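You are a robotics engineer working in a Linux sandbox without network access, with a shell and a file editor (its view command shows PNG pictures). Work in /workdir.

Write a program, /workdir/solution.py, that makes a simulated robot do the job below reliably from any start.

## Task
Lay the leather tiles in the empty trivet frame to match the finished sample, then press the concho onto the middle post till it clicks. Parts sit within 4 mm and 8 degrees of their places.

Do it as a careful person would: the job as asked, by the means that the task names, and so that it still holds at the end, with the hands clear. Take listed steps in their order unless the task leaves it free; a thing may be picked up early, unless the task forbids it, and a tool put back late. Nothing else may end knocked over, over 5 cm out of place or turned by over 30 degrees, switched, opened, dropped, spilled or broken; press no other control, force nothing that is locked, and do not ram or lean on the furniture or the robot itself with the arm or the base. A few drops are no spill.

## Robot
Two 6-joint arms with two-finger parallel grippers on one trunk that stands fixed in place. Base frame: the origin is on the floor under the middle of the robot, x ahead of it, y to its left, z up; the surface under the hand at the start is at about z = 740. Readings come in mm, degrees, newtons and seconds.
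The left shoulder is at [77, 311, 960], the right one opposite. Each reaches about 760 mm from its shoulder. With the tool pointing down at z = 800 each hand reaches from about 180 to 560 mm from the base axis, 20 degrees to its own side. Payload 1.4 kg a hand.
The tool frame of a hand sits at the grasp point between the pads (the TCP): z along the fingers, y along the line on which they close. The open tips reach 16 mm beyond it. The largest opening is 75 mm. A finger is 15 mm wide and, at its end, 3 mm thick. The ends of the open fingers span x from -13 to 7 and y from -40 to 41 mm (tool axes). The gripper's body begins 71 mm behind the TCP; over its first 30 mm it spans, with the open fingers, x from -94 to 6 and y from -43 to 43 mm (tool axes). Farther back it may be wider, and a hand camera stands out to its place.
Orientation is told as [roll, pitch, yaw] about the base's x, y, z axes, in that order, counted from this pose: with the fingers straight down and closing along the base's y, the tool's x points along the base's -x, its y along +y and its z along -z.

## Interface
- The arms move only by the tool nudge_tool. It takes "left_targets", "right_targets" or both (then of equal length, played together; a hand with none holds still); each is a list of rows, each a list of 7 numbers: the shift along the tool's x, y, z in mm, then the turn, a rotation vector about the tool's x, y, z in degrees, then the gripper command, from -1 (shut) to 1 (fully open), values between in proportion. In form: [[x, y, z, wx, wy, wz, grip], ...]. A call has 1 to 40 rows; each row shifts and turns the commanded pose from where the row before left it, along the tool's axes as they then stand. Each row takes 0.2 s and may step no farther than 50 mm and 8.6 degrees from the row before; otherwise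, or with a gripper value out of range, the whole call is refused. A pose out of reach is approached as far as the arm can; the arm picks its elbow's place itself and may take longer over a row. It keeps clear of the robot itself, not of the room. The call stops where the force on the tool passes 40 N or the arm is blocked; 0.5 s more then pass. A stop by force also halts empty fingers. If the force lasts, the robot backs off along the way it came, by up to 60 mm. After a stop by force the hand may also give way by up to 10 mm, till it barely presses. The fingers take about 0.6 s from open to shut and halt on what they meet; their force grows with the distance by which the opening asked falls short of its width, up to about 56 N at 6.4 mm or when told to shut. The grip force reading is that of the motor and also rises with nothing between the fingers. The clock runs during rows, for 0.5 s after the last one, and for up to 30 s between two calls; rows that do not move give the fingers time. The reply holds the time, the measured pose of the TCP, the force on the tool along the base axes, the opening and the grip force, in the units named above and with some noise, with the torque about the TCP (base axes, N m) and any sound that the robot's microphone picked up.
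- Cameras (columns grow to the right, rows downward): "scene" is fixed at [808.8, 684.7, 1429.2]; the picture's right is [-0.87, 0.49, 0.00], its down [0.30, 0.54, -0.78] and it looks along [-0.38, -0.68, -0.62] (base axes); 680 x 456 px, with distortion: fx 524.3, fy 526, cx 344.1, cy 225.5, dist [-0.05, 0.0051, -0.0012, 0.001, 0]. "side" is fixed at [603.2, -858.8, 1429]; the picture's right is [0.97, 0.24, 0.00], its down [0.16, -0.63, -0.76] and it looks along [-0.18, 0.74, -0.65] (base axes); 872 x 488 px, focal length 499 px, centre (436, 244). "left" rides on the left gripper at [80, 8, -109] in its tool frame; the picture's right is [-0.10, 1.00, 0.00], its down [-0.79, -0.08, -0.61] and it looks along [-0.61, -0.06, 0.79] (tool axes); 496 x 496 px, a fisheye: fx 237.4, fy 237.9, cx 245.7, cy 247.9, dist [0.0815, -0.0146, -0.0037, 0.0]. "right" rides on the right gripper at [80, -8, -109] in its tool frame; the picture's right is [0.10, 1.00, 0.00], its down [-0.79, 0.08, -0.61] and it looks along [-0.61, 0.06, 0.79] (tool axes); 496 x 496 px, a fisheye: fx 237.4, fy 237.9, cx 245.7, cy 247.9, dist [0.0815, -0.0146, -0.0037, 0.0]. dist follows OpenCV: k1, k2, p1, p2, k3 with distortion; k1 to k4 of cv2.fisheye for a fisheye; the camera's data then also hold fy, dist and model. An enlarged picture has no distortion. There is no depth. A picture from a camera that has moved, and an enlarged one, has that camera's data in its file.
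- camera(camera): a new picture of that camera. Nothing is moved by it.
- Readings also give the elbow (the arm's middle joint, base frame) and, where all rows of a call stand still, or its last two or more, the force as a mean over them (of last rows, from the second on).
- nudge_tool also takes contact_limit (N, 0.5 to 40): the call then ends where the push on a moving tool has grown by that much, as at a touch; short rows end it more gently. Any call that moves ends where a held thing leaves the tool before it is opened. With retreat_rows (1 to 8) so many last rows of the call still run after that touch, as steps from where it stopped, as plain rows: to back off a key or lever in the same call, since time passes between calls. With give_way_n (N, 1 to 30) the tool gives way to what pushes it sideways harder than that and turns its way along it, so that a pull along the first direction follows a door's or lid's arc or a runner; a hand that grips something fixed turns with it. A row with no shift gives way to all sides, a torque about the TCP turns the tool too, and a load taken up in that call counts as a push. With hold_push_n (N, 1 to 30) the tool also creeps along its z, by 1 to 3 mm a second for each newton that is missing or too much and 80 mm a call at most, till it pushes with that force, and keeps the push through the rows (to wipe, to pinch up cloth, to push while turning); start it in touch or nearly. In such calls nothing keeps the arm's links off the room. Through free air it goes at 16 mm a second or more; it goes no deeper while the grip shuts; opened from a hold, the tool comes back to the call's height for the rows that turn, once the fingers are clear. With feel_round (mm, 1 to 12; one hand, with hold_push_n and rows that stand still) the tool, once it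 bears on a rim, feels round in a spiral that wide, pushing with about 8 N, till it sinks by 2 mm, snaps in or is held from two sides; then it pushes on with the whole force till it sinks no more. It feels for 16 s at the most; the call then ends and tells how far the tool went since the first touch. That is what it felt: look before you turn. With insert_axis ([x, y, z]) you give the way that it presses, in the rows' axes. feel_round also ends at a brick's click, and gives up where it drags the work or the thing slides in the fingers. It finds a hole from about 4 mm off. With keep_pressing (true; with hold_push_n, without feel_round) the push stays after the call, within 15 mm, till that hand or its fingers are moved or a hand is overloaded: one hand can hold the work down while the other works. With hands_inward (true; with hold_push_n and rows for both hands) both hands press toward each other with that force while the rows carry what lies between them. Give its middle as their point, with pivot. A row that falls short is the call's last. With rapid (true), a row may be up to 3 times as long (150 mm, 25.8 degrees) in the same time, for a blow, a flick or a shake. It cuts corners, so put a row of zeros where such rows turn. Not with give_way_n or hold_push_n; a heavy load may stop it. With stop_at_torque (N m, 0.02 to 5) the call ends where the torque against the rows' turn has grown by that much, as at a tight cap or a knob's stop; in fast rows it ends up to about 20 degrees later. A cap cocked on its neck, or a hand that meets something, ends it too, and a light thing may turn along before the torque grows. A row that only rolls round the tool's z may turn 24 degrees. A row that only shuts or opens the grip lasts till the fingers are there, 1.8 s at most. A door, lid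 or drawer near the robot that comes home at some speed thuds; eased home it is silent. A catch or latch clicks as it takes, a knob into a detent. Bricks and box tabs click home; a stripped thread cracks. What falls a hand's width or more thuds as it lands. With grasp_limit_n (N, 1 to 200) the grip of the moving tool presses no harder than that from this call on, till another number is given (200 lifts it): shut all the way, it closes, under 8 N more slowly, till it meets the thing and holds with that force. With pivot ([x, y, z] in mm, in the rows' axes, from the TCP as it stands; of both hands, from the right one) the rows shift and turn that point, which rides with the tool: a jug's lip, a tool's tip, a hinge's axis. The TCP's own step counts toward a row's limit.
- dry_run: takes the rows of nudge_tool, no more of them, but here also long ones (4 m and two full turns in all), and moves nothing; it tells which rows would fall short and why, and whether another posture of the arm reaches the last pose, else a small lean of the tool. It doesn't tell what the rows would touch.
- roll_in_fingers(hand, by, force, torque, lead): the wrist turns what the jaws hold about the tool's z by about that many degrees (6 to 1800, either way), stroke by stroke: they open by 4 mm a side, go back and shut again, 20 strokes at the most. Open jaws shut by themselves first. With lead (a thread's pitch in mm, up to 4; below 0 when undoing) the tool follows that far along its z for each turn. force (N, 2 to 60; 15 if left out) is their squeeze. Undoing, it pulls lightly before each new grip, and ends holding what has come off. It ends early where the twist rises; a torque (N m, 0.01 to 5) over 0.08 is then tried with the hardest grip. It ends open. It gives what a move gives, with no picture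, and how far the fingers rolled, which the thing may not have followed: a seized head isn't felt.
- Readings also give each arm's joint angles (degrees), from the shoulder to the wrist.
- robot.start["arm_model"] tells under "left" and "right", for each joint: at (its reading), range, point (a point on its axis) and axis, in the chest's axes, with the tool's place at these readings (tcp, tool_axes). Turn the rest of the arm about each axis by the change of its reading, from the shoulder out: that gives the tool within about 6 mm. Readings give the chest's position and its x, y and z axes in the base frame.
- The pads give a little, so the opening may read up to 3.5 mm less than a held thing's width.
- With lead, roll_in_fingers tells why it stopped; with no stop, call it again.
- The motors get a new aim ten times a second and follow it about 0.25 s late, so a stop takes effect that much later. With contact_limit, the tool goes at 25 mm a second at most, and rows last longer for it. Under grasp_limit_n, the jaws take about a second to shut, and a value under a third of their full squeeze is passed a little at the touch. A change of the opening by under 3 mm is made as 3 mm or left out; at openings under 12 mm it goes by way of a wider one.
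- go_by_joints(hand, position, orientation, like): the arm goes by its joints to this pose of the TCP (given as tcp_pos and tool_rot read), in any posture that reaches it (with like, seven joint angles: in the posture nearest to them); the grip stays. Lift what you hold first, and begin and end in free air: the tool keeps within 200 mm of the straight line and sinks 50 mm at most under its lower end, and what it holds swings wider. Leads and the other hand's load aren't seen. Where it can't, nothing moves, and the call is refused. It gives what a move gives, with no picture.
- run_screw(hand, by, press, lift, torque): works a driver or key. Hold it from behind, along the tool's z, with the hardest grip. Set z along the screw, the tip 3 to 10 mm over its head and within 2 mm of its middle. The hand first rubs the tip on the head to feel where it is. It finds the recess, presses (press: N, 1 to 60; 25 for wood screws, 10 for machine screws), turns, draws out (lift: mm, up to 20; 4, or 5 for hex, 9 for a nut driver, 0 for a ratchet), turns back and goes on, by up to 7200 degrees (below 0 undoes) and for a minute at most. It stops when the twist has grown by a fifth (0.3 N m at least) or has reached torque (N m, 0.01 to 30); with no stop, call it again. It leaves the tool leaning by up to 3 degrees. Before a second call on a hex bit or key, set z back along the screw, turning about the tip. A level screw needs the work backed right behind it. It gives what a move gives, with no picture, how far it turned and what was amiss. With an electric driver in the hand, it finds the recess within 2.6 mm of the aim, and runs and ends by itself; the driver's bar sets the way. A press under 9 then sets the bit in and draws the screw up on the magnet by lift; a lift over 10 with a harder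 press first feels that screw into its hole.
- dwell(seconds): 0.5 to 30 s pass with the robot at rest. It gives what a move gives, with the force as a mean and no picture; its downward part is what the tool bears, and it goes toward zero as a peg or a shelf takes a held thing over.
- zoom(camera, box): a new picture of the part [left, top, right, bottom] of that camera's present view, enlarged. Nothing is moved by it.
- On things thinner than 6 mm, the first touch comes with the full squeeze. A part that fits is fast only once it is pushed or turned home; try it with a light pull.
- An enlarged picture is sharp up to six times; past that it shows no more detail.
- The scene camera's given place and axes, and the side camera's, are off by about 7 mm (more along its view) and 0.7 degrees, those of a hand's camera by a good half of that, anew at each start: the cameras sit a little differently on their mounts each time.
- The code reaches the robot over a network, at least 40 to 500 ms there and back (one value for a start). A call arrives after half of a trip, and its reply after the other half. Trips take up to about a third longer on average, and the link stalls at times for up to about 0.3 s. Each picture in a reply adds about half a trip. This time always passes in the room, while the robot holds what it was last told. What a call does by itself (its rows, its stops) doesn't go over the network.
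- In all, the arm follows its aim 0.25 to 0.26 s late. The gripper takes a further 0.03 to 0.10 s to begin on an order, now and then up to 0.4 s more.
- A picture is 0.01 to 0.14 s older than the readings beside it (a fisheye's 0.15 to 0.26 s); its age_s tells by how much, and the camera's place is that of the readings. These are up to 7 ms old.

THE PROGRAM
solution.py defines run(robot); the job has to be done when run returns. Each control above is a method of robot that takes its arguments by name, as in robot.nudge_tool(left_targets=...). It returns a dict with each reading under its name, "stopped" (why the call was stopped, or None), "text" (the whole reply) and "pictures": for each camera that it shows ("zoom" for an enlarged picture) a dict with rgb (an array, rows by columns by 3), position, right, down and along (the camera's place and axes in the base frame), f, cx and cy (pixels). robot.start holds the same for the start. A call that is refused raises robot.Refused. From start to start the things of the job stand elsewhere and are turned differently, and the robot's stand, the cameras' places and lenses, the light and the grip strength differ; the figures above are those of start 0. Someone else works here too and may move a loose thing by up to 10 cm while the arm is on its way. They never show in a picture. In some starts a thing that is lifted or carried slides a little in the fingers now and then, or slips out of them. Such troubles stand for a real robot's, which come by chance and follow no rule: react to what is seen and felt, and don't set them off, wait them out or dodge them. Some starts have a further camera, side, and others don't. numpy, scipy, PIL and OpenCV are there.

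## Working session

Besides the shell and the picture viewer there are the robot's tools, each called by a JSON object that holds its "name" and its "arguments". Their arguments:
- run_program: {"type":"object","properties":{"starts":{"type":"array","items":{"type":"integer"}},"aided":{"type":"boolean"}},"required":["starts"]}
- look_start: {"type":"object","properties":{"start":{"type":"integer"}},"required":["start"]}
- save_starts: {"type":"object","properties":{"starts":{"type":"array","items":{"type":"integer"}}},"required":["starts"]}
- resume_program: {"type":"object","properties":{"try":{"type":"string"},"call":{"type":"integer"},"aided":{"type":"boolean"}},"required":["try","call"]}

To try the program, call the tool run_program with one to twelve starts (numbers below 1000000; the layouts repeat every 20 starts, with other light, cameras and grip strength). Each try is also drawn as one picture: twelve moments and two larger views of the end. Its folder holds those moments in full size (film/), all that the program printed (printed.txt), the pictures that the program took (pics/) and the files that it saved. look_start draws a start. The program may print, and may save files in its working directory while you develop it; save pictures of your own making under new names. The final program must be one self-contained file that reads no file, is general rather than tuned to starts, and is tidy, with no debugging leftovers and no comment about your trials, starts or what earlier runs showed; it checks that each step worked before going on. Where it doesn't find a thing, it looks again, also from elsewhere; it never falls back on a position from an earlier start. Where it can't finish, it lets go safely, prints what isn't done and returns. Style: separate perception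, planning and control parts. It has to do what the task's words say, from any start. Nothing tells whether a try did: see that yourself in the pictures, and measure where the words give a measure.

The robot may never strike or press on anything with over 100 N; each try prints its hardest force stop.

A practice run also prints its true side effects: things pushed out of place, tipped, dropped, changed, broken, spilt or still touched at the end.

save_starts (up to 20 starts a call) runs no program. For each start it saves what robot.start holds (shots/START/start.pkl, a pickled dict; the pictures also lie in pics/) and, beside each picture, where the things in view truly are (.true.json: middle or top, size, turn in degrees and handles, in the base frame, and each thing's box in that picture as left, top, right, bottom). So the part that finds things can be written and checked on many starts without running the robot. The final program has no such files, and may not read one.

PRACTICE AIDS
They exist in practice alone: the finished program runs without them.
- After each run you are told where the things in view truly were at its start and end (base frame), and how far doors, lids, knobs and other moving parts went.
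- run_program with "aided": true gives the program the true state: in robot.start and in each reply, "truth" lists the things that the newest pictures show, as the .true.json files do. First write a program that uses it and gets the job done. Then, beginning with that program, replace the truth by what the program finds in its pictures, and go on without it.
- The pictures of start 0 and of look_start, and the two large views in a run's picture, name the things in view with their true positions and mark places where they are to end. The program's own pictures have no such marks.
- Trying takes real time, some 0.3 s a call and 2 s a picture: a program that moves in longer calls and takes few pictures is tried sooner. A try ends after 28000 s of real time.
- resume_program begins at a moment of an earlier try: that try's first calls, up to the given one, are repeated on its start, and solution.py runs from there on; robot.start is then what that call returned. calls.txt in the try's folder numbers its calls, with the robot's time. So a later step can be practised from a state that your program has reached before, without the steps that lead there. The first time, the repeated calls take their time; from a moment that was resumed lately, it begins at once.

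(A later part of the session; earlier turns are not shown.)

```bash
cd /workdir && cat src/40_planning.py
```

```text
# ======================================================================================
# Planning
# ======================================================================================

HOVER = 25.0                # a pose is looked at and approached from this far above it
PINCH = 4.1                 # the fingertips take a part this far below its top
SPARE_OPENING = 14.0        # the fingers come down this much wider than what they take
RELEASE_OPENING = 6.0       # and let go by opening this much
ENTRY_GAP = 2.6             # a tile comes down this far from its neighbours, then slides home
PITCHES = (-38, -30, -22, -15, 0, 10, 20, 30, 38, 45)
LEAST_SLACK, EASY_SLACK = 2.5, 7.0
VIEW_DISTANCE = 290.0
ROBOT = [(pose(turn([0, 90, 0]), (167, 0, 830)), square(1) * [34, 500], 0),     # its plate
         (shift(60, 300), 48 * WAYS, 1000), (shift(60, -300), 48 * WAYS, 1000)]  # the arms' feet
CROSSING = 230.0            # no hand goes farther than this onto the other one's side


def is_near(part, place, distance, angle):
    miss = between(place.pose, part.pose_near(place.pose))
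    return part.is_like(place) and np.hypot(*miss[:2]) < distance and abs(miss[5]) < angle


@dataclass(eq=False)
class Frame:
    pose: np.ndarray


class Bench:
    """What is known of the things on the table."""

    def __init__(self):
        self.loose = []         # tiles that are still to be laid, in the base frame
        self.slots = pattern()
        self.laid = {}          # for each filled slot its tile, in the frame's axes
        self.frame = self.sample = None
        self.concho = None      # where it lies, in the base frame
        self.seat = Part(CONCHO, shift(z=CONCHO_SEAT))
        self.spots = []         # places on the board that a tile was taken from
        self.leeway = 0.0       # how much of the safe distance from the robot is given up

    def open_slots(self):
        return [slot for slot in self.slots if slot not in self.laid]

    def is_on_sample(self, place):
        return (self.sample is not None
                and np.abs((inverse(self.sample) @ place)[:2, 3]).max() < FIELD + 10)

    def is_on_frame(self, place, margin=0.0):
        return (self.frame is not None
                and np.abs((inverse(self.frame.pose) @ place)[:2, 3]).max() < RIM_OUTER + margin)

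    def is_laid(self, tile):
        """Whether a tile, given in the base frame, is one of those known to lie in the frame."""
        return any(laid.is_like(tile) and apart(self.frame.pose @ laid.pose, tile.pose) < 9
                   and tile.pose[2, 3] < self.frame.pose[2, 3] + 7 for laid in self.laid.values())

    def slot_of(self, tile):
        """The slot that a tile, given in the frame's axes, lies flat in, if any."""
        if abs(tile.pose[2, 3]) > 2.0 or tilt_of(tile.pose) > 3.5:
            return None
        return next((slot for slot in self.slots if is_near(tile, slot, 7.0, 10.0)), None)

    def amiss(self, distance):
        """The slots whose tiles are missing, or lie farther than some distance from their places."""
        return [slot for slot in self.slots
                if slot not in self.laid or not is_near(self.laid[slot], slot, distance, 8.0)]

    def lacking(self):
        """Whether some open slots have no known tile."""
        slots = self.open_slots()
        return any(sum(map(slot.is_like, self.loose)) < sum(map(slot.is_like, slots))
                   for slot in slots)

    def obstacles(self, without=None, margin=0.0):
        blocks = [(shift(-self.leeway) @ place, outline, top) for place, outline, top in ROBOT]
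        tiles = [tile for tile in self.loose if tile is not without]
        if self.frame is not None:
            tiles += [tile.placed(self.frame.pose @ tile.pose) for tile in self.laid.values()]
            bar = square(1) * [(RIM_OUTER - RIM_INNER) / 2, RIM_OUTER]
            middle = shift((RIM_OUTER + RIM_INNER) / 2)
            blocks += [(self.frame.pose @ upright(0, 0, 0, yaw) @ middle, bar, RIM_TOP)
                       for yaw in range(0, 360, 90)]
            blocks.append((self.frame.pose, POST_RADIUS * WAYS, POST_TOP))
        if self.sample is not None:
            blocks += [(self.sample, square(SAMPLE_HALF_WIDTH), 0), (self.sample, 15 * WAYS, 15)]
        if self.concho not in (None, without):
            blocks.append((self.concho.pose, (CONCHO_RADIUS + 4) * WAYS, 4))
        return Obstacles(blocks + [(tile.pose, tile.shape.border, 0) for tile in tiles], margin)


class Obstacles:
    """Convex prisms, each given by a pose, an outline and the height of its top."""

    def __init__(self, blocks, margin):
        self.planes = np.array([
            np.vstack([np.column_stack([at_height(WAYS), -(WAYS @ outline.T).max(1) - margin]),
                       [0, 0, 1, -top]]) @ inverse(place) for place, outline, top in blocks])

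    def gap(self, points):
        return (self.planes[..., :3] @ points.T + self.planes[..., 3:]).max(1).min()


KEEP_OUT = Obstacles(ROBOT, 0)      # the robot lets no pose, as it is read, come in here


@functools.lru_cache(maxsize=None)
def hand_points(opening):
    """Points of the fingers, the gripper's body and the camera, in the tool's axes."""
    fingers = [(x, side * (opening / 2 + thickness), TIP - height)
               for height in (0, 3, 7, 12, 20, 40, 80) for side in (-1, 1)
               for thickness in (0, 3 + height / 4)
               for x in np.linspace(-min(7.5 + height / 3, 13), 7.5, 3)]
    body = itertools.product((-94, -50, 6), (-43, 0, 43), (-71, -85))
    camera = [*itertools.product((70, 100), (-25, 0, 25), [-95]), (112, -20, -102), (112, 20, -102)]
    return np.array([*fingers, *body, *camera], float)


def underside(tile):
    return carry(tile.pose, at_height(np.vstack([tile.shape.border, [0, 0]]), -tile.shape.thickness))


@dataclass(eq=False)
class Grip:
    """The tool's pose in the axes of what it takes, the width that it takes, and its risk."""
    pose: np.ndarray
    width: float
    cost: float


@functools.lru_cache(maxsize=None)
def grips_for(shape, awkward=False):
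    """Pinches across a part's middle; the tool leans about the closing line to reach farther.

    For an awkward place there are also shallow pinches, askew ones and ones beside the middle.
    """
    closings = {DIAMOND: (67.5, 112.5), TRIANGLE: (0, 180)}.get(shape, (90,))
    asides, styles = (0,), [(PINCH, 0)]
    if awkward:
        asides = {DIAMOND: (0, -7, 7), SQUARE: (0, -12, 12)}.get(shape, asides)
        styles += [(3.0, 0), (2.0, 0)] + [(PINCH + 1, -7), (PINCH + 1, 7)] * (shape is not CONCHO)
    grips = []
    for closing, pitch, aside, (pinch, roll) in itertools.product(closings, PITCHES, asides, styles):
        line, across = headings([closing, closing + 90])
        extent = shape.border @ line
        middle = line * (extent.max() + extent.min()) / 2 + aside * across
        depth = pinch - 3 * abs(np.sin(np.radians(pitch)))
        tips = pose(leaning(closing - 90, pitch) @ turn([roll, 0, 0]), (*middle, -depth))
        risk = (pitch / 8) ** 2 + abs(aside) + 12 * abs(PINCH - pinch) + 2 * abs(roll)
        grips.append(Grip(tips @ shift(z=-TIP), round(np.ptp(extent), 1), risk))
    return grips


def strain(arm, tool, opening):
    """Grows as a pose of the tool, or the hovering pose above it, nears the arm's limits."""
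    joints = arm.joints_for(tool)
    slack = min(arm.ideal.slack(joints), arm.slack(shift(z=HOVER) @ tool))
    if slack < LEAST_SLACK or -tool[1, 3] * np.sign(arm.ideal.base[1]) > CROSSING:
        return np.inf
    if KEEP_OUT.gap(carry(arm.ideal.forward(joints), hand_points(opening))) < 4:
        return np.inf
    return 40 / slack + 8 * max(EASY_SLACK - slack, 0)


def sight_lines(arm, tool, points):
    """Points on the way from the camera to some points."""
    camera = (tool @ arm.mount)[:3, 3]
    return np.vstack(np.linspace(points, camera, 12)[2:-1])


def grasp_cost(arm, tool, opening, points, obstacles):
    """The cost of a grasp: it has to be in reach and clear, with some points in the camera's view."""
    cost = strain(arm, tool, opening)
    if cost == np.inf or obstacles.gap(sight_lines(arm, tool, points)) < -9:
        return np.inf
    hand = carry(tool, hand_points(opening))
    gap = obstacles.gap(np.vstack([hand, hand + [0, 0, HOVER]]))
    return cost + 20 / gap if gap > 1 else np.inf


def pick_cost(arm, tile, grip, obstacles):
    """The cost of taking a tile with a grip, and which of its alike poses to take it by."""
    corners = carry(tile.pose, at_height(tile.shape.loop))
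    return min(((grasp_cost(arm, place @ grip.pose, grip.width + SPARE_OPENING, corners, obstacles),
                 place) for place in tile.symmetries()), key=lambda option: option[0])


def put_cost(arm, target, hold, opening, obstacles):
    """The cost of bringing a held tile to a target, and which of its alike poses to aim at."""
    options = [(np.inf, target.pose)]
    for place in target.symmetries():
        tool = place @ inverse(hold)
        cost = strain(arm, tool, opening + RELEASE_OPENING)
        if cost < np.inf and obstacles.gap(carry(shift(z=8) @ tool, hand_points(opening))) > 0:
            touching = obstacles.gap(carry(tool, hand_points(opening + RELEASE_OPENING))) < 2
            options.append((cost + 4 * touching, place))
    return min(options, key=lambda option: option[0])


@dataclass
class Move:
    """A part to take, by which arm and grip, and the slot or the spot on the board to put it in."""
    cost: float
    arm: TrueArm = None
    part: Part = None
    place: np.ndarray = None
    grip: Grip = None
    slot: Part = None
    spot: Part = None


def cheapest(moves):
    return min(moves, key=lambda move: move.cost, default=Move(np.inf))


class Planner:
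    """Chooses the next move for the bench as it stands, shunning grips that have failed."""

    def __init__(self, arms, bench, failures):
        self.arms, self.bench, self.failures = arms, bench, failures
        self.obstacles = functools.lru_cache(maxsize=None)(bench.obstacles)
        self.picks = functools.lru_cache(maxsize=None)(self.picks)
        self.slot_cost = functools.lru_cache(maxsize=None)(self.slot_cost)

    def picks(self, part, origin):
        """The ways to take a part that is, or was before, the origin, the best first."""
        moves = []
        for awkward in (self.bench.is_on_frame(part.pose, 30), True):
            for arm, grip in itertools.product(self.arms, grips_for(part.shape, awkward)):
                cost, place = pick_cost(arm, part, grip, self.obstacles(origin))
                cost += grip.cost + 6 * self.failures[arm, grip]
                if cost < np.inf:
                    moves.append(Move(cost, arm, part, place, grip))
            if awkward or part is not origin or cheapest(moves).cost < 40:
                break
        return sorted(moves, key=lambda move: move.cost)

    def slot_cost(self, arm, slot, grip, without):
        target = slot.placed(self.bench.frame.pose @ slot.pose)
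        return put_cost(arm, target, inverse(grip.pose), grip.width, self.obstacles(without))[0]

    def direct(self, part, slot, origin=None):
        origin = origin or part
        without = origin if self.bench.is_on_frame(origin.pose, 30) else None
        return cheapest(
            replace(move, slot=slot, cost=move.cost + self.slot_cost(move.arm, slot, move.grip, without))
            for move in self.picks(part, origin)[:24])

    def free_spots(self, part, origin=None):
        """The part laid on the board in all ways that keep it well clear of other things."""
        spots = [part.placed(upright(*spot[:2, 3], BOARD + part.shape.thickness, yaw))
                 for spot in self.bench.spots for yaw in range(0, part.shape.symmetry, 30)]
        return [spot for spot in spots if self.obstacles(origin).gap(underside(spot)) > 12]

    def relay(self, part, slot):
        """The move to a spot on the board from which a part can go on to its slot."""
        moves = []
        for spot in self.free_spots(part, part) if self.picks(part, part) else ():
            onward = min(self.direct(spot, slot, part).cost, 200 + abs(spot.pose[1, 3]))
            for move in self.picks(part, part)[:8]:
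                cost, _ = put_cost(move.arm, spot, inverse(move.grip.pose), move.grip.width,
                                   self.obstacles(part))
                moves.append(replace(move, spot=spot, cost=move.cost + cost + onward))
        return cheapest(moves)

    def spot_for(self, arm, held, width):
        """The best spot on the board to get rid of a held part, or None."""
        spots = self.free_spots(held)
        costs = [put_cost(arm, spot, held.pose, width, self.obstacles(None))[0]
                 + apart(spot.pose, self.bench.frame.pose) / 30 for spot in spots]
        return spots[np.argmin(costs)] if min(costs, default=np.inf) < np.inf else None

    def tile_move(self):
        """Strays on the frame go first, then the star, round it, and then the tiles about it."""
        tiles, slots = self.bench.loose, self.bench.open_slots()
        strays = [self.bench.is_on_frame(tile.pose, 20) for tile in tiles]
        moves = [[self.direct(tile, slot) if tile.is_like(slot) else None for slot in slots]
                 for tile in tiles]
        costs = np.full((len(tiles), len(slots)), 1e4)
        for row, column in np.ndindex(costs.shape):
            if moves[row][column]:
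                way = apart(tiles[row].pose, self.bench.frame.pose @ slots[column].pose)
                costs[row, column] = min(moves[row][column].cost, 500) + strays[row] * way / 4
        pairs = [(not strays[row], slots[column].shape is not DIAMOND,
                  moves[row][column].cost == np.inf, column, row)
                 for row, column in zip(*linear_sum_assignment(costs)) if moves[row][column]]
        star_open = any(slot.shape is DIAMOND for slot in slots)
        for _, outer, indirect, column, row in sorted(pairs):
            if outer and star_open and not strays[row]:
                break
            aside = indirect or outer and star_open
            move = self.relay(tiles[row], slots[column]) if aside else moves[row][column]
            if move.cost < np.inf:
                return move
        return Move(np.inf)

    def touch(self, point):
        """The arm, and the pose of its tool, that best set the shut fingertips on a point."""
        options = []
        for arm, yaw, pitch in itertools.product(self.arms, range(-60, 61, 30), PITCHES):
            tips = shift(z=3 * abs(np.sin(np.radians(pitch)))) @ pose(leaning(yaw, pitch), point)
            tool = tips @ shift(z=-TIP)
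            if self.obstacles(None).gap(carry(shift(z=6) @ tool, hand_points(0))) > 0:
                options.append((strain(arm, tool, 0) + (pitch / 8) ** 2, arm, tool))
        return min(options, key=lambda option: option[0], default=(np.inf, None, None))

    def concho_move(self):
        move = self.direct(self.bench.concho, self.bench.seat)
        return move if move.cost < np.inf else self.relay(self.bench.concho, self.bench.seat)


def entry_for(target, neighbours):
    """The pose nearest to a target at which a tile passes its neighbours and the post freely."""
    steps = np.arange(-12, 12.1, 0.25)
    offsets = np.array(list(itertools.product(steps, steps)))
    own = (carry(target.pose, at_height(target.shape.border))[:, :2] @ WAYS.T).max(0)
    outlines = [POST_RADIUS * WAYS] + [carry(tile.pose, at_height(tile.shape.border))[:, :2]
                                       for tile in neighbours]
    gaps = np.min([((outline @ WAYS.T).min(0) - own - offsets @ WAYS.T).max(1)
                   for outline in outlines], axis=0)
    cost = np.hypot(*offsets.T) + 10 * np.maximum(ENTRY_GAP - gaps, 0)
    return shift(*offsets[cost.argmin()]) @ target.pose


def release_height(tool, opening, obstacles):
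    """How far above a pose the tool has to stay so that its opening fingers touch nothing."""
    points = np.vstack([hand_points(opening), hand_points(opening + RELEASE_OPENING)])
    for rise in np.arange(0, 9, 0.25):
        if obstacles.gap(carry(shift(z=rise) @ tool, points)) > 0.8:
            break
    return rise


def viewpoint(arm, point, obstacles, distance=VIEW_DISTANCE, swing=0.0):
    """The most upright pose of the tool from which its camera sees a point clear of the fingers."""
    x, y = np.asarray(point[:2]) - arm.ideal.base
    for pitch in (0, 8, 16, 24, 32, 40, 48):
        for side in (0, -40, 40):
            rotation = leaning(np.degrees(np.arctan2(y, x)) + swing + side, pitch)
            sight = arm.mount[:3, 3] + distance * turn([0, -11, 0])[:, 2]
            tool = pose(rotation, point - rotation @ sight)
            if arm.slack(tool) > 6 and obstacles.gap(carry(tool, hand_points(FULL_OPENING))) > 15:
                return tool
    return None


def line(start, goal, step):
    """Poses on the straight way from one pose to another, at most a step apart."""
    way = between(start, goal)
    count = int(max(np.linalg.norm(way[:3]) / step, np.linalg.norm(way[3:]) / 5)) + 1
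    return [start @ motion(way * part) for part in np.arange(1, count + 1) / count]


def arc(arm, start, goal):
    """Poses on the way on which all joints turn evenly."""
    first, last = arm.joints_for(start), arm.joints_for(goal)
    count = int(max(np.abs(last - first).max() / 4, apart(start, goal) / 25)) + 1
    return [arm.tool(joints) for joints in np.linspace(first, last, count + 1)[1:]]


def raised(arm, tool, height):
    """A pose lifted by some height, and drawn toward the arm's base as far as its reach needs."""
    inward = arm.ideal.base - tool[:2, 3]
    for back in range(0, 101, 5):
        lifted = shift(*inward * back / np.linalg.norm(inward), height) @ tool
        if arm.slack(lifted) > LEAST_SLACK:
            return lifted
    return tool


def route(arm, start, goal, points, obstacles):
    """The lowest way from one pose to another on which the points stay well above all things."""
    best = (-np.inf, None)
    for level in (25, 40, 60, 90, 130, 180):
        ends = [raised(arm, end, max(LOOSE_TOP + level - carry(end, points)[:, 2].min(), 0))
                for end in (start, goal)]
        across = arc(arm, *ends)
        swept = np.vstack([carry(tool, points) for tool in across])
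        gap = min(obstacles.gap(swept), swept[:, 2].min() - LOOSE_TOP)
        if gap > best[0]:
            best = (gap, line(start, ends[0], 12) + across + line(ends[1], goal, 10))
        if gap > 14:
            break
    return best[1]
```

```bash
cd /workdir && sed -n 1,380p src/50_control.py
```

```text
# ======================================================================================
# Control
# ======================================================================================

TILE_GRIP, CONCHO_GRIP = 20.0, 200.0     # limits of the squeeze, in newtons
HARDEST_PRESS = 27.0
DRAG_DEPTH = 3.0                         # aimed this far into a tile, the fingers can draw it along
TOLERANCE, NEAT = 4.0, 2.5               # how far a tile may be off, and from where it is put right
MOST_ROWS = 40
FAILED_FITS = (ValueError, IndexError, cv2.error)     # what an unexpected picture can raise


class Setback(Exception):
    """A step didn't work out, and has to be planned anew."""


class Hand:
    """Moves one arm to poses of its true tool, and takes pictures with its camera."""

    def __init__(self, robot, side):
        self.robot, self.side = robot, side
        self.arm = TrueArm(robot.start, side)
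        self.lens = Picture(robot.start['pictures'][side], None)
        self.outward = 1 if side == 'left' else -1
        self.opening = FULL_OPENING
        self.lag = np.zeros(6)      # by this much the command has to lead the reading
        self.parked = False
        self.held = None            # the part in the fingers, in the tool's axes
        self.take_in(robot.start)
        self.aim = self.read

    def take_in(self, reply):
        self.reply, self.read = reply, read_pose(reply, self.side)
        self.joints = self.arm.ideal.solve(self.read)
        if self.joints is None:
            self.joints = np.array(reply[self.side + '_joint angles'])[JOINTS]

    @property
    def tool(self):
        return self.arm.tool(self.joints)

    @property
    def width(self):
        return self.reply[self.side + '_gripper_width']

    @property
    def upward_force(self):
        return self.reply[self.side + '_contact_force'][2]

    def aim_for(self, tool):
        joints = self.arm.joints_for(tool)
        if joints is None:
            raise Setback('a pose is out of reach')
        due = self.arm.ideal.forward(joints)
        return pose(turn(self.lag[3:]) @ due[:3, :3], due[:3, 3] + self.lag[:3])

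    def send(self, aims, still, **options):
        """Commands poses as they are read, and then some rows at rest."""
        steps = []
        for start, goal in zip([self.aim, *aims], aims):
            way = between(start, goal)
            if np.linalg.norm(way[:3]) > 48 or np.linalg.norm(way[3:]) > 8.3:
                steps += line(start, goal, 40)
            else:
                steps.append(goal)
        steps += [steps[-1] if steps else self.aim] * still
        grip = 2 * self.opening / FULL_OPENING - 1
        self.parked = False
        for first in range(0, len(steps), MOST_ROWS):
            part = steps[first:first + MOST_ROWS]
            rows = [[*between(a, b).tolist(), grip] for a, b in zip([self.aim, *part], part)]
            self.take_in(self.robot.nudge_tool(**{self.side + '_targets': rows}, **options))
            self.aim = part[-1]
            if self.reply['stopped']:
                self.aim = self.read
                raise Setback(f'the {self.side} hand stopped: {self.reply["stopped"]}')
            if any('out of reach' in key for key in self.reply):
                self.aim = self.read
                raise Setback(f'the {self.side} hand fell short')

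    def follow(self, tools, trust):
        """Goes through poses; trust tells how far the lag that it ends with is to be believed."""
        self.send([self.aim_for(tool) for tool in tools], still=1)
        lag = np.concatenate([(self.aim - self.read)[:3, 3],
                              turn_of(self.aim[:3, :3] @ self.read[:3, :3].T)])
        self.lag += trust * (lag - self.lag)

    def move(self, goal, step=4.0, trust=0.6):
        self.follow(line(self.tool, goal, step), trust)

    def travel(self, goal, obstacles):
        if self.arm.slack(goal) < 0:
            raise Setback('a pose is out of reach')
        points = hand_points(self.opening)
        if self.held is not None:
            points = np.vstack([hand_points(round(self.width)), underside(self.held)])
        self.follow(route(self.arm, self.tool, goal, points, obstacles), 1.0)

    def set_opening(self, opening, rows=2, squeeze=TILE_GRIP):
        self.opening = min(opening, FULL_OPENING)
        self.send([], rows, grasp_limit_n=squeeze)

    def push(self, down, aside=(0, 0)):
        """Shifts the command by a little; on touching, the soft arm turns that into force."""
        self.send(line(self.aim, shift(*aside, -down) @ self.aim, 1.5), still=1)

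    def picture(self, reply):
        data, = reply['pictures'].values()
        return Picture(data, self.arm.camera(self.joints), self.joints)

    def look_about(self):
        return self.picture(self.robot.camera(camera=self.side))

    def look_at(self, point, radius):
        """An enlarged picture of what lies within some radius of a point."""
        local = carry(inverse(self.arm.camera(self.joints)), point)
        half = np.clip(self.lens.focal[0] * np.arctan(radius / np.linalg.norm(local)), 41, 150)
        middle = np.clip(self.lens.pixels(local), self.lens.centre - 215 + half,
                         self.lens.centre + 215 - half)
        return self.zoom(middle, half)

    def zoom(self, middle, half):
        box = [round(value) + sign * round(half) for sign in (-1, 1) for value in middle]
        return self.picture(self.robot.zoom(camera=self.side, box=box))

    def look_at_fingertips(self):
        tips = [[0, side * FULL_OPENING / 2, TIP / 2] for side in (-1, 1)]
        return [self.zoom(middle, 41)
                for middle in self.lens.pixels(carry(inverse(self.arm.given_mount), tips))]


class Pair:
    """Moves both hands about, one at a time."""

    def __init__(self, robot, bench):
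        self.hands = [Hand(robot, side) for side in ('left', 'right')]
        self.arms = [hand.arm for hand in self.hands]
        self.bench = bench

    def hand_of(self, arm):
        return self.hands[self.arms.index(arm)]

    def park(self, hand):
        if not hand.parked:
            hand.travel(pose(leaning(0, 0), (230, 500 * hand.outward, 1000)), self.bench.obstacles())
            hand.parked = True

    def bring(self, hand, goal):
        """Takes one hand to a pose, with the other one out of its way."""
        for other in self.hands:
            if other is not hand:
                self.park(other)
        hand.travel(goal, self.bench.obstacles())

    def view(self, point, hands=None, **options):
        """Brings a hand to where it sees a point. Returns that hand, or None."""
        for hand in hands or sorted(self.hands, key=lambda hand: hand.parked * 60
                                    - hand.outward * point[1]):
            tool = viewpoint(hand.arm, point, self.bench.obstacles(), **options)
            if tool is not None:
                self.bring(hand, tool)
                if hand.opening < FULL_OPENING:
                    hand.set_opening(FULL_OPENING)
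                return hand
        return None


class Scout:
    """Looks for things with the hands' cameras, and keeps the bench up to date."""

    def __init__(self, pair, bench):
        self.pair, self.bench = pair, bench
        self.sightings = []
        self.glints = []        # scores and places of what may be the concho
        self.surveys = 0

    def remember(self, hand, picture, thing, height):
        seen = inverse(picture.pose) @ thing.pose
        self.sightings.append(Sighting(hand.arm, picture.joints, seen, thing, height))

    def recalibrate(self):
        calibrate(self.pair.arms, self.sightings)
        for sighting in self.sightings:
            sighting.thing.pose = sighting.place()

    def find_fingertips(self, hand):
        """Measures where the camera sits on the hand, from the fingertips before several grounds."""
        pictures = []
        for x, y in ((300, 330), (380, 260), (460, 330), (380, 400), (330, 200), (450, 200)):
            self.pair.view((x, y * hand.outward, LOOSE_TOP), [hand])
            pictures.append(hand.look_at_fingertips())
            rays = [find_fingertip(row, inward) for row, inward in zip(zip(*pictures), (1, -1))]
            if len(pictures) > 1 and all(ray is not None for ray in rays):
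                hand.arm.set_tip_mount(mount_from_fingertips(hand.arm.given_mount, np.array(rays)))
                return
        raise Setback(f'the {hand.side} fingertips are not seen')

    # ---- loose tiles ----

    def note_tiles(self, hand, picture, tiles):
        """Enters the tiles of a picture in the list of loose ones. Returns their entries."""
        bench, noted = self.bench, []
        for tile in tiles:
            if bench.is_on_sample(tile.pose) or bench.is_laid(tile):
                continue
            for known in [known for known in bench.loose if known not in noted
                          and known.is_like(tile) and apart(known.pose, tile.pose) < 30]:
                place = tile.pose_near(known.pose)
                if abs(between(known.pose, place)[5]) < 10 and tile not in bench.loose:
                    known.pose, tile = place, known
                else:
                    bench.loose.remove(known)
            if tile not in bench.loose:
                bench.loose.append(tile)
            level = tilt_of(tile.pose) < 5 and not bench.is_on_frame(tile.pose, 30)
            self.remember(hand, picture, tile, LOOSE_TOP if level and tile.quality > 0.75 else None)
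            noted.append(tile)
        return noted

    def look_over(self, point, hands=None):
        """Notes what lies on a patch of the table."""
        hand = self.pair.view(point, hands)
        if hand is not None:
            picture = hand.look_at(point, 125)
            stitches = find_stitches(picture, shift(*point), 160)
            self.note_tiles(hand, picture, find_tiles(stitches, picture.pose, LOOSE_TOP))
            self.glints.append(spot_concho(picture, shift(*point[:2], CONCHO_TOP), 160))

    def survey(self):
        """Looks over the whole table afresh, patch by patch, each time from other places."""
        dx, dy = ((0, 0), (-60, 70), (50, -60))[self.surveys % 3]
        self.surveys += 1
        self.bench.loose = []
        for hand in self.pair.hands:
            for row, y in enumerate((510, 340, 170, 0)):
                for x in (270, 410, 550, 690)[::-1 if row % 2 else 1]:
                    self.look_over(np.array([x + dx, (y + dy) * hand.outward, LOOSE_TOP]), [hand])
                self.recalibrate()

    def search_about(self, place, done):
        """Looks round a place where something was lost, until it has turned up."""
        for dx, dy in ((0, 0), (-80, 80), (80, 80), (80, -80), (-80, -80)):
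            if not done():
                self.look_over(np.array([max(place[0, 3] + dx, 230), place[1, 3] + dy, LOOSE_TOP]))

    def see_again(self, hand, part, place):
        """Looks at a part that the hand is about to take. Returns its pose."""
        bench = self.bench
        if part.shape is CONCHO:
            bench.concho = None
            part.pose = self.see_concho(hand, place).pose
            bench.concho = part
            if apart(part.pose, place) > 15:
                raise Setback('the concho has moved')
            return part.pose
        on_frame = bench.is_on_frame(place)
        picture = hand.look_at(place[:3, 3], 100 if on_frame else 75)
        stitches = find_stitches(picture, place, 130 if on_frame else 100)
        tiles = find_tiles(stitches, picture.pose, place[2, 3])
        if not any(tile.is_like(part) and apart(tile.pose, place) < 15 for tile in tiles):
            with contextlib.suppress(Setback):
                tiles.append(self.see_part(hand, picture, part.shape, place))
        if part not in self.note_tiles(hand, picture, tiles) or apart(part.pose, place) > 15:
            if part in bench.loose and apart(part.pose, place) < 15:
                bench.loose.remove(part)
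            raise Setback(f'the {part.shape.name} has moved')
        if on_frame:
            self.see_frame(hand, picture, stitches, [])
        return part.pose_near(place)

    # ---- the frame and the sample ----

    def measure_frame(self, guess, hands=None):
        """Looks at all of the frame from above. Returns the hand, the picture and its stitches."""
        bench = self.bench
        for swing in (0, 35, -35):
            hand = self.pair.view(guess[:3, 3], hands, swing=swing)
            if hand is None:
                continue
            picture = hand.look_at(guess[:3, 3], 135)
            stitches = find_stitches(picture, guess, RIM_OUTER + 45)
            fit = search_frame(picture, guess, stitches, list(bench.laid.values()), bench.loose, 6.0)
            if np.sort(fit.sides)[1] > 20 and fit.sides.min() + fit.stitches / 30 > 8:
                bench.frame = bench.frame or Frame(fit.pose)
                self.take_frame(hand, picture, fit)
                return hand, picture, stitches
        return None

    def find_frame(self, hands=None):
        """Spots the frame in a wide picture, and then measures it."""
        for x, y in ((330, 0), (300, 120), (300, -120), (450, 100), (450, -100)):
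            hand = self.pair.view((x, y, LOOSE_TOP), hands, distance=320)
            score, guess = spot_frame(hand.look_about()) if hand else (0, None)
            if score > 0.12:
                if self.bench.frame is not None:
                    change = yaw_of(inverse(guess) @ self.bench.frame.pose)
                    guess = guess @ upright(0, 0, 0, 90 * round(change / 90))
                view = self.measure_frame(guess, [hand])
                if view is not None:
                    return view
        raise Setback('the frame is not found')

    def take_frame(self, hand, picture, fit):
        self.bench.frame.pose = fit.pose
        for tile, place in zip(self.bench.laid.values(), fit.places):
            tile.pose = place
        self.remember(hand, picture, self.bench.frame, LOOSE_TOP + FRAME_RISE)

    def see_frame(self, hand, picture, stitches, others):
        """Measures the frame and the laid tiles anew, in a picture that shows a part of them."""
        bench = self.bench
        others = others + [tile for tile in bench.loose if apart(tile.pose, bench.frame.pose) < 170]
        fit = search_frame(picture, bench.frame.pose, stitches, list(bench.laid.values()), others)
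        if min(fit.sides[::2].max(), fit.sides[1::2].max()) + fit.stitches / 5 < 20:
            raise Setback('the frame is not where it was')
        self.take_frame(hand, picture, fit)

    def see_laid(self, hand, tile):
        """Measures a tile that lies in the frame. Returns where it is, in the base frame."""
        frame = self.bench.frame
        picture = hand.look_at(carry(frame.pose, tile.pose[:3, 3]), 100)
        self.see_frame(hand, picture, find_stitches(picture, frame.pose, RIM_OUTER + 10), [])
        return carry(frame.pose, tile.pose[:3, 3])

    def inspect_frame(self):
        """Finds out which slots are properly filled, and which tiles lie astray on the frame."""
        bench = self.bench
        view = self.measure_frame(bench.frame.pose)
        if view is None:
            bench.frame = Frame(bench.frame.pose)   # it may have moved: its sightings start anew
        hand, picture, stitches = view or self.find_frame()
        frame = bench.frame.pose
        tiles = [tile for tile in find_tiles(stitches, picture.pose, frame[2, 3])
                 if bench.is_on_frame(tile.pose, 30)]
        for slot in bench.slots:
            due = frame @ bench.laid.get(slot, slot).pose
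            fit = fit_tile(slot.shape, due, picture.pose, stitches)[0]
            if fit.quality > 0.5 and not any(is_near(tile, fit, 12, 20) for tile in tiles):
                tiles.append(fit)
        laid, strays = {}, []
        for tile in tiles:
            local = tile.placed(inverse(frame) @ tile.pose)
            slot = bench.slot_of(local)
            if slot is None:
                strays.append(tile)
            else:
                laid[slot] = local.placed(levelled(local.pose, 0))
        for slot, tile in bench.laid.items():
            over = [stray for stray in strays if apart(stray.pose, frame @ tile.pose) < 70]
            if over and not any(is_near(stray, tile.placed(frame @ tile.pose), 15, 25) for stray in over):
                laid.setdefault(slot, tile)
        bench.laid = laid
        bench.loose = [tile for tile in bench.loose if not bench.is_on_frame(tile.pose, 10)]
        self.note_tiles(hand, picture, strays)

    def find_sample(self):
        """Reads the star's colours from the sample, which stands raised and slanted."""
        bench = self.bench
        raised_tiles = sorted((tile for tile in bench.loose if tilt_of(tile.pose) > 7),
                              key=lambda tile: -tile.pose[2, 3])
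        for tile in raised_tiles[:6]:
            group = [other for other in raised_tiles if apart(other.pose, tile.pose) < 160]
            point = np.mean([other.pose[:3, 3] for other in group], axis=0)
            hand = self.pair.view(point, distance=260)
            if hand is None:
                continue
            picture = hand.look_at(point, 120)
            stitches = find_stitches(picture, pose(tile.pose[:3, :3], point), 150)
            seen = find_tiles(stitches, picture.pose, point[2])
            sample = read_sample(stitches, picture.pose, seen + group)
            if sample is not None:
                bench.sample, colours = sample
                for slot, colour in zip(bench.slots, colours):
                    slot.colour = colour
                bench.loose = [tile for tile in bench.loose if not bench.is_on_sample(tile.pose)]
                return
        raise Setback('the sample is not found')

    # ---- the concho ----
```

```bash
cd /workdir && sed -n 381,770p src/50_control.py
```

```text
    def see_concho(self, hand, guess):
        """Measures the concho where it is thought to be, or else where a wider picture shows it."""
        concho = fit_concho(hand.look_at(guess[:3, 3], 30), guess, 5)
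        if concho.quality < 0.8:
            _, spot = spot_concho(hand.look_at(guess[:3, 3], 60), guess, 60)
            other = fit_concho(hand.look_at(spot[:3, 3], 32), spot, 7)
            concho = max(concho, other, key=lambda fit: fit.quality)
        if concho.quality < 0.62:
            raise Setback('the concho is not where it was')
        return concho

    def find_concho(self):
        """Takes a close look at each glint, the clearest first. Returns whether it is found."""
        bench = self.bench
        glints = [glint for glint in self.glints if glint[0] > 0.1 and apart(glint[1], bench.sample) > 130]
        self.glints = []
        for _, place in sorted(glints, key=lambda glint: -glint[0])[:5]:
            hand = self.pair.view(place[:3, 3], distance=220) if bench.concho is None else None
            if hand is None:
                continue
            if bench.is_on_frame(place):
                place = shift(z=bench.frame.pose[2, 3] + CONCHO_SEAT - place[2, 3]) @ place
            with contextlib.suppress(Setback):
                concho = self.see_concho(hand, place)
                if concho.quality > 0.7 and not bench.is_on_sample(concho.pose):
                    bench.concho = concho
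        return bench.concho is not None

    # ---- what a hand holds ----

    def see_part(self, hand, picture, shape, guess):
        """Measures a part near a guessed pose, in a close-up if the picture is too coarse."""
        if shape is CONCHO:
            return self.see_concho(hand, guess)
        tile = match_tile(picture, shape, guess)
        if tile.quality < 0.75:
            closer = match_tile(hand.look_at(guess[:3, 3], 48), shape, guess)
            tile = max(tile, closer, key=lambda fit: fit.quality)
        if tile.quality < 0.45:
            raise Setback(f'the {shape.name} is not where it should be')
        return tile

    def see_held(self, hand, picture):
        """Measures how a part sits in the fingers. Returns it in the base frame."""
        held = hand.held
        if hand.width < 15:
            raise Setback(f'the {held.shape.name} has left the fingers')
        guess = hand.tool @ held.pose
        place = self.see_part(hand, picture, held.shape, guess).pose_near(guess)
        held.pose = inverse(hand.tool) @ place
        return held.placed(place)

    def see_over_frame(self, hand):
        """Measures the frame and the held part from one pose. Returns the part's pose in the frame."""
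        frame = self.bench.frame
        picture = hand.look_at(carry(hand.tool, [25, 0, TIP]), 100)
        part = self.see_held(hand, picture)
        self.see_frame(hand, picture, find_stitches(picture, frame.pose, RIM_OUTER + 10), [part])
        return inverse(frame.pose) @ part.pose

    def see_released(self, hand, part):
        """Measures a part that was let go near a pose in the frame. Returns it in the frame."""
        frame = self.bench.frame
        guess = frame.pose @ part.pose
        picture = hand.look_at(guess[:3, 3], 100)
        stitches = find_stitches(picture, frame.pose, RIM_OUTER + 10)
        part = self.see_part(hand, picture, part.shape, guess)
        self.see_frame(hand, picture, stitches, [part])
        for tile in self.bench.laid.values():
            fit = fit_tile(tile.shape, frame.pose @ tile.pose, picture.pose, stitches)[0]
            if fit.quality > 0.75 and not self.bench.slot_of(fit.placed(inverse(frame.pose) @ fit.pose)):
                raise Setback(f'a {tile.shape.name} seems out of place')
        return part.placed(inverse(frame.pose) @ part.pose)


class Job:
    """Carries the job out, move by move, and puts right what goes wrong."""

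    def __init__(self, robot):
        self.troubles = (Setback, robot.Refused, *FAILED_FITS)
        self.bench = Bench()
        self.pair = Pair(robot, self.bench)
        self.scout = Scout(self.pair, self.bench)
        self.failures = collections.Counter()
        self.concho_home = False

    def planner(self):
        return Planner(self.pair.arms, self.bench, self.failures)

    # ---- taking and putting ----

    def take(self, hand, move):
        """Lowers the open fingers round a part, steering by sight, and pinches it."""
        bench, part, grip = self.bench, move.part, move.grip
        hand.set_opening(grip.width + SPARE_OPENING)
        self.pair.bring(hand, shift(z=HOVER) @ move.place @ grip.pose)
        place = self.scout.see_again(hand, part, move.place)
        if bench.obstacles(part).gap(carry(place @ grip.pose, hand_points(hand.opening))) < 0:
            raise Setback('the fingers have no room')
        for height, tolerance in ((10, 2.0), (0, 1.2)):
            for _ in range(3):
                hand.move(shift(z=height) @ place @ grip.pose)
                place = self.scout.see_again(hand, part, place)
                miss = between(place, shift(z=-height) @ hand.tool @ inverse(grip.pose))
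                if np.abs(miss[:2]).max() < 1.4 * tolerance and abs(miss[2]) < tolerance:
                    break
            if np.hypot(*miss[:2]) > 4 or abs(miss[2]) > tolerance + 0.8 or np.abs(miss[3:]).max() > 3:
                raise Setback(f'the fingers do not get to the {part.shape.name}')
        if part.shape is CONCHO:
            bench.concho = None
        else:
            bench.loose.remove(part)
            if tilt_of(place) < 3 and not bench.is_on_frame(place, 45):
                bench.spots.append(place)
        hold = inverse(hand.tool) @ place
        hold[1, 3] = inverse(grip.pose)[1, 3]
        hand.held = part.placed(hold)
        hand.set_opening(0, rows=6)
        if not grip.width - 5 < hand.width < grip.width + 2:
            self.let_go(hand)
            raise Setback(f'the grip on the {part.shape.name} is wrong')
        if part.shape is CONCHO:
            hand.set_opening(0, rows=4, squeeze=CONCHO_GRIP)

    def let_go(self, hand):
        hand.held = None
        hand.set_opening(round(hand.width) + 1 + RELEASE_OPENING)
        hand.move(raised(hand.arm, hand.tool, HOVER), step=6)

    def aim_at(self, hand, target):
        """Of a target's alike poses, the one that the held part gets to best."""
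        cost, place = put_cost(hand.arm, target, hand.held.pose, round(hand.width), self.bench.obstacles())
        if cost == np.inf:
            raise Setback(f'the place for the {target.shape.name} is out of reach')
        return place

    def steer(self, hand, goal, tolerance, tries=5, trust=0.6):
        """Brings the held part to a pose in the frame. Returns what it still misses it by."""
        for _ in range(tries):
            hand.move(self.bench.frame.pose @ goal @ inverse(hand.held.pose), trust=trust)
            miss = between(goal, self.scout.see_over_frame(hand))
            if np.hypot(*miss[:2]) < tolerance and abs(miss[2]) < 1.2 and max(abs(miss[3:])) < 1.2:
                break
        return miss

    def sink(self, hand, goal):
        """Lowers the held part to a pose right below it, with a shove against the joints' friction."""
        miss = self.steer(hand, goal, 0, tries=1, trust=0)
        if miss[2] > 1:
            hand.push(min(miss[2], 3))
            miss = between(goal, self.scout.see_over_frame(hand))
        return miss

    def set_down(self, hand, spot):
        """Lays the held part on the board."""
        place = self.aim_at(hand, spot)
        self.pair.bring(hand, shift(z=HOVER) @ place @ inverse(hand.held.pose))
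        with contextlib.suppress(Setback):
            self.scout.see_held(hand, hand.look_at(carry(hand.tool, [0, 0, TIP]), 75))
        hand.move(shift(z=6) @ place @ inverse(hand.held.pose))
        hand.move(place @ inverse(hand.held.pose), step=2, trust=0)
        self.let_go(hand)
        self.scout.look_over(np.array([*place[:2, 3], LOOSE_TOP]), [hand])

    def put_aside(self, hand):
        """Frees a hand of whatever it may still hold."""
        if hand.opening > 0:
            return
        hand.send([], still=3)
        spot = hand.held and self.planner().spot_for(hand.arm, hand.held, round(hand.width))
        if hand.width > 10 and spot is not None:
            self.set_down(hand, spot)
        else:
            self.let_go(hand)

    # ---- the tiles ----

    def lay(self, hand, slot):
        """Lowers the held tile beside its place, slides it home over the rim and lets it sink."""
        bench, frame, held = self.bench, self.bench.frame, hand.held
        place = self.aim_at(hand, slot.placed(frame.pose @ slot.pose))
        target = slot.placed(inverse(frame.pose) @ place)
        entry = entry_for(target, bench.laid.values())
        self.pair.bring(hand, frame.pose @ shift(z=HOVER) @ entry @ inverse(held.pose))
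        self.scout.see_over_frame(hand)
        entry = entry_for(target, bench.laid.values())
        rise = release_height(frame.pose @ target.pose @ inverse(held.pose), round(hand.width),
                              bench.obstacles(margin=1.5))
        sliding = shift(z=np.clip(rise + 1.5, TILE_THICKNESS + 0.65 * RIM_TOP, TILE_THICKNESS - 1.6))
        for tolerance in (1.3, 0.7, 0.4):
            self.steer(hand, shift(z=TILE_THICKNESS + 3) @ entry, tolerance)
            if self.steer(hand, sliding @ entry, 2.5, tries=2, trust=0.4)[2] < 1.2:
                break
        else:
            raise Setback('the tile does not get between its neighbours')
        for _ in range(3):
            self.steer(hand, sliding @ target.pose, 0.8)
            miss = self.sink(hand, shift(z=rise) @ target.pose)
            if np.hypot(*miss[:2]) < 2 and miss[2] < max(1.3, 6 - rise):
                break
        else:
            raise Setback('the tile does not sink into the frame')
        self.let_go(hand)
        tile = self.scout.see_released(hand, target)
        if bench.slot_of(tile) is not slot:
            raise Setback('the tile does not lie in its place')
        bench.laid[slot] = tile.placed(levelled(tile.pose, 0))

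    def carry_out(self, move, put):
        """Makes a move. After a setback it frees the hand, and returns where that happened."""
        hand = self.pair.hand_of(move.arm)
        try:
            self.take(hand, move)
            if move.slot is None:
                self.set_down(hand, move.spot)
            else:
                put(hand, move.slot)
        except self.troubles as trouble:
            print(f'{trouble}; trying again')
            self.failures[move.arm, move.grip] += 1
            scene = hand.tool
            self.put_aside(hand)
            return scene
        return None

    def lay_next_tile(self):
        """Lays one more tile, or looks for what that needs."""
        bench, scout = self.bench, self.scout
        scout.recalibrate()
        move = self.planner().tile_move()
        if move.cost == np.inf:
            bench.leeway = 0.0 if bench.lacking() else 10.0
            scout.survey()
            scout.inspect_frame()
            return
        scene = self.carry_out(move, self.lay)
        if not bench.open_slots() or scene is not None and bench.is_on_frame(scene, 70):
            scout.inspect_frame()
        if scene is not None:
            scout.search_about(scene, lambda: not bench.lacking())

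    def straighten(self, slot):
        """Draws a laid tile to its place, with the shut fingertips pressing lightly on its top."""
        frame, tile = self.bench.frame, self.bench.laid[slot]
        self.failures[slot] += 1
        middle = carry(frame.pose, tile.pose[:3, 3])
        cost, arm, tool = self.planner().touch(middle)
        if cost == np.inf:
            raise Setback(f'the {tile.shape.name} is out of reach')
        hand = self.pair.hand_of(arm)
        hand.set_opening(0, rows=6)
        self.pair.bring(hand, shift(z=HOVER) @ tool)
        for height, trust in ((4, 0.6), (-DRAG_DEPTH, 0)):
            hand.move(shift(*self.scout.see_laid(hand, tile) - middle + [0, 0, height]) @ tool,
                      trust=trust)
        for _ in range(8):
            way = (self.scout.see_laid(hand, tile) - carry(frame.pose, slot.pose[:3, 3]))[:2]
            if np.hypot(*way) < 1.2:
                break
            hand.push(0, -1.6 * way / np.hypot(*way))
        hand.move(shift(z=6) @ hand.tool, trust=0)
        self.let_go(hand)
        self.scout.inspect_frame()

    def work_on_tiles(self):
        """Does the next thing that the tiles need. Returns whether nothing is left to do."""
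        askew = [slot for slot in self.bench.amiss(NEAT) if self.failures[slot] < 2]
        if self.bench.open_slots():
            self.lay_next_tile()
        elif askew:
            self.straighten(askew[0])
        else:
            return True
        return False

    # ---- the concho ----

    def thread_on(self, hand):
        """Lowers the held concho over the post until the post is well inside it."""
        frame, seat = self.bench.frame, self.bench.seat
        if apart(hand.tool @ hand.held.pose, frame.pose) > 3:
            place = self.aim_at(hand, seat.placed(frame.pose @ seat.pose))
            self.pair.bring(hand, shift(z=HOVER) @ place @ inverse(hand.held.pose))
        place = self.scout.see_over_frame(hand)
        goal = upright(0, 0, 0, yaw_of(place))
        for _ in range(4):
            if place[2, 3] < CONCHO_CATCH + 2:
                return
            self.steer(hand, shift(z=POST_TOP + CONCHO_THICKNESS + 1.5) @ goal, 0.5)
            self.steer(hand, shift(z=POST_TOP + CONCHO_THICKNESS - 2) @ goal, 0.6, tries=3)
            caught = shift(z=CONCHO_CATCH) @ goal
            place = caught @ motion(self.sink(hand, caught))
        if place[2, 3] > CONCHO_CATCH + 2:
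            raise Setback('the concho does not go onto the post')

    def press(self, hand, seat):
        """Presses the held concho onto the post, harder and harder, until it clicks."""
        self.thread_on(hand)
        hand.held = None        # from here on it stays on the post, whatever happens
        depth, clicked = 0.0, False
        while not clicked and depth < 40 and hand.upward_force < HARDEST_PRESS:
            hand.push(2.5)
            depth += 2.5
            clicked = any(sound in hand.reply.get('heard', '') for sound in ('snap', 'click'))
        hand.push(min(3 - depth, 0))
        self.let_go(hand)
        concho = self.scout.see_released(hand, seat)
        self.bench.concho = concho.placed(self.bench.frame.pose @ concho.pose)
        highest = CONCHO_CATCH + 0.5 if clicked else CONCHO_SEAT + 0.3
        if np.hypot(*concho.pose[:2, 3]) > 2 or concho.pose[2, 3] > highest:
            raise Setback('the concho has not clicked home')
        self.concho_home = True

    def try_concho(self):
        """Has one go at the concho. Returns whether it is home."""
        bench, scout = self.bench, self.scout
        if bench.concho is None and not scout.find_concho():
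            scout.survey()
            return False
        move = self.planner().concho_move()
        if move.cost == np.inf:
            bench.concho = None
            raise Setback('the concho cannot be taken')
        scout.glints = []
        scene = self.carry_out(move, self.press)
        if scene is not None:
            scout.search_about(scene, scout.find_concho)
        return self.concho_home

    # ---- the whole job ----

    def get_bearings(self):
        """Finds the hands' fingertips and all the things of the job."""
        scout = self.scout
        for hand in self.pair.hands:
            if hand.arm.tip_mount is hand.arm.given_mount:
                scout.find_fingertips(hand)
        scout.survey()
        for hand in reversed(self.pair.hands):  # seen by both, the frame ties the arms together
            scout.find_frame([hand])
        scout.recalibrate()
        scout.find_sample()
        scout.find_concho()
        return True

    def persist(self, step, times):
        """Repeats a step until it tells that it is done."""
        for _ in range(times):
            try:
                for hand in self.pair.hands:
                    self.put_aside(hand)
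                if step():
                    return True
            except self.troubles as trouble:
                print(f'{trouble}; trying again')
            if self.scout.surveys > 8:
                break
        return False

    def withdraw(self):
        for hand in self.pair.hands:
            self.pair.park(hand)
        return True

    def undone(self):
        return ([f'a {slot.shape.name} is not in its place' for slot in self.bench.amiss(TOLERANCE)]
                + ['the concho is not pressed on'] * (not self.concho_home))

    def run(self):
        try:
            if self.persist(self.get_bearings, 3) and self.persist(self.work_on_tiles, 60):
                self.persist(self.try_concho, 8)
                self.persist(lambda: self.scout.inspect_frame() or True, 2)
        finally:
            self.persist(self.withdraw, 4)
            print('Not done: ' + '; '.join(self.undone()) if self.undone() else 'Done.')


def run(robot):
    Job(robot).run()
```

```bash
cd /workdir && cp solution.py tmp/clean_028.py && ls runs/028_start131 runs/028_start131/film && cat runs/028_start131/printed.txt && cat dev/fin.py && cat dev/footer.py
```

```text
runs/028_start131:
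calls.txt
film
film.png
pics
printed.txt
solution.py

runs/028_start131/film:
00_0s.png
01_41s.png
02_80s.png
03_121s.png
04_182s.png
05_264s.png
06_368s.png
07_505s.png
08_699s.png
09_820s.png
10_958s.png
11_1082s.png
the left hand stopped: stopped in row 25 (left hand): the held thing left the tool; the commanded pose is now the measured one; trying again
the right hand stopped: stopped in row 16 (right hand): the held thing left the tool; the commanded pose is now the measured one; trying again
the right hand stopped: stopped in row 10 (right hand): the held thing left the tool; the commanded pose is now the measured one; trying again
Done.
"""fin.py RUN...: true final errors from the truth in the logs (aided) or result text"""
import sys,glob,re; sys.path.insert(0,'/workdir/dev')
from core import *
def errors(things):
    C=np.array([t[1] for t in things]); c=np.array([min((375,425,475),key=lambda x:abs(x-C[:,0].mean())),round((C[:,1].mean()+5)/10)*10-5])
    out=[]
    for name,p,yaw in things:
        sh=[x for x in SHAPES if x.name in name][0]
        T=upright(*(np.array(p[:2])-c),0,yaw+{DIAMOND:0,SQUARE:45,TRIANGLE:180}[sh])@shift(-1.95 if sh is TRIANGLE else 0); t=Part(sh,T)
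        sl=min((s for s in pattern() if s.shape is sh),key=lambda s:apart(s.pose,T)); m=between(sl.pose,t.pose_near(sl.pose))
        out.append((np.hypot(*m[:2]),abs(m[5]),p[2]-762,sh.name[0],m[0]))
    return out
def things(l): return [(t['name'],t['centre'],t['yaw']) for t in l['r'].get('truth',[]) if 'tile' in t['name']]
if __name__=='__main__':
  for run in sys.argv[1:]:
    for d in sorted(glob.glob(f'/workdir/runs/{int(run):03d}_start*')):
        L=pickle.load(open(d+'/log.pkl','rb')); T=open(d+'/trace.txt').read()
        m=re.search(r'\[(\d+)\] TAKE \w+ (square|triangle)',T)
        if not m: continue
        known={}
        E=errors(things(max(L[-8:],key=lambda l:len(things(l)))))
        C=np.mean([t[1] for t in things(max(L[-8:],key=lambda l:len(things(l))))],0)
        S=[t for t in things(L[int(m[1])]) if 'diamond' in t[0] and np.hypot(*(np.array(t[1])-C)[:2])<60]
        S=errors(S) if len(S)==8 else [(np.nan,)]
        print(d.split('/')[-1],'star',np.sort([e[0] for e in S])[-2:].round(1),'end',len(E),['%s%.1f'%(e[3],e[0]) for e in sorted(E)[-2:]],'deg %.1f'%max(e[1] for e in E),'z',max(abs(e[2]) for e in E))
#break


# ---- development only ----
import sys as _sys; _sys.path.insert(0, '/workdir/dev')
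import devhooks as _dh
_MAX = 12
run = _dh.wrap(globals())
```

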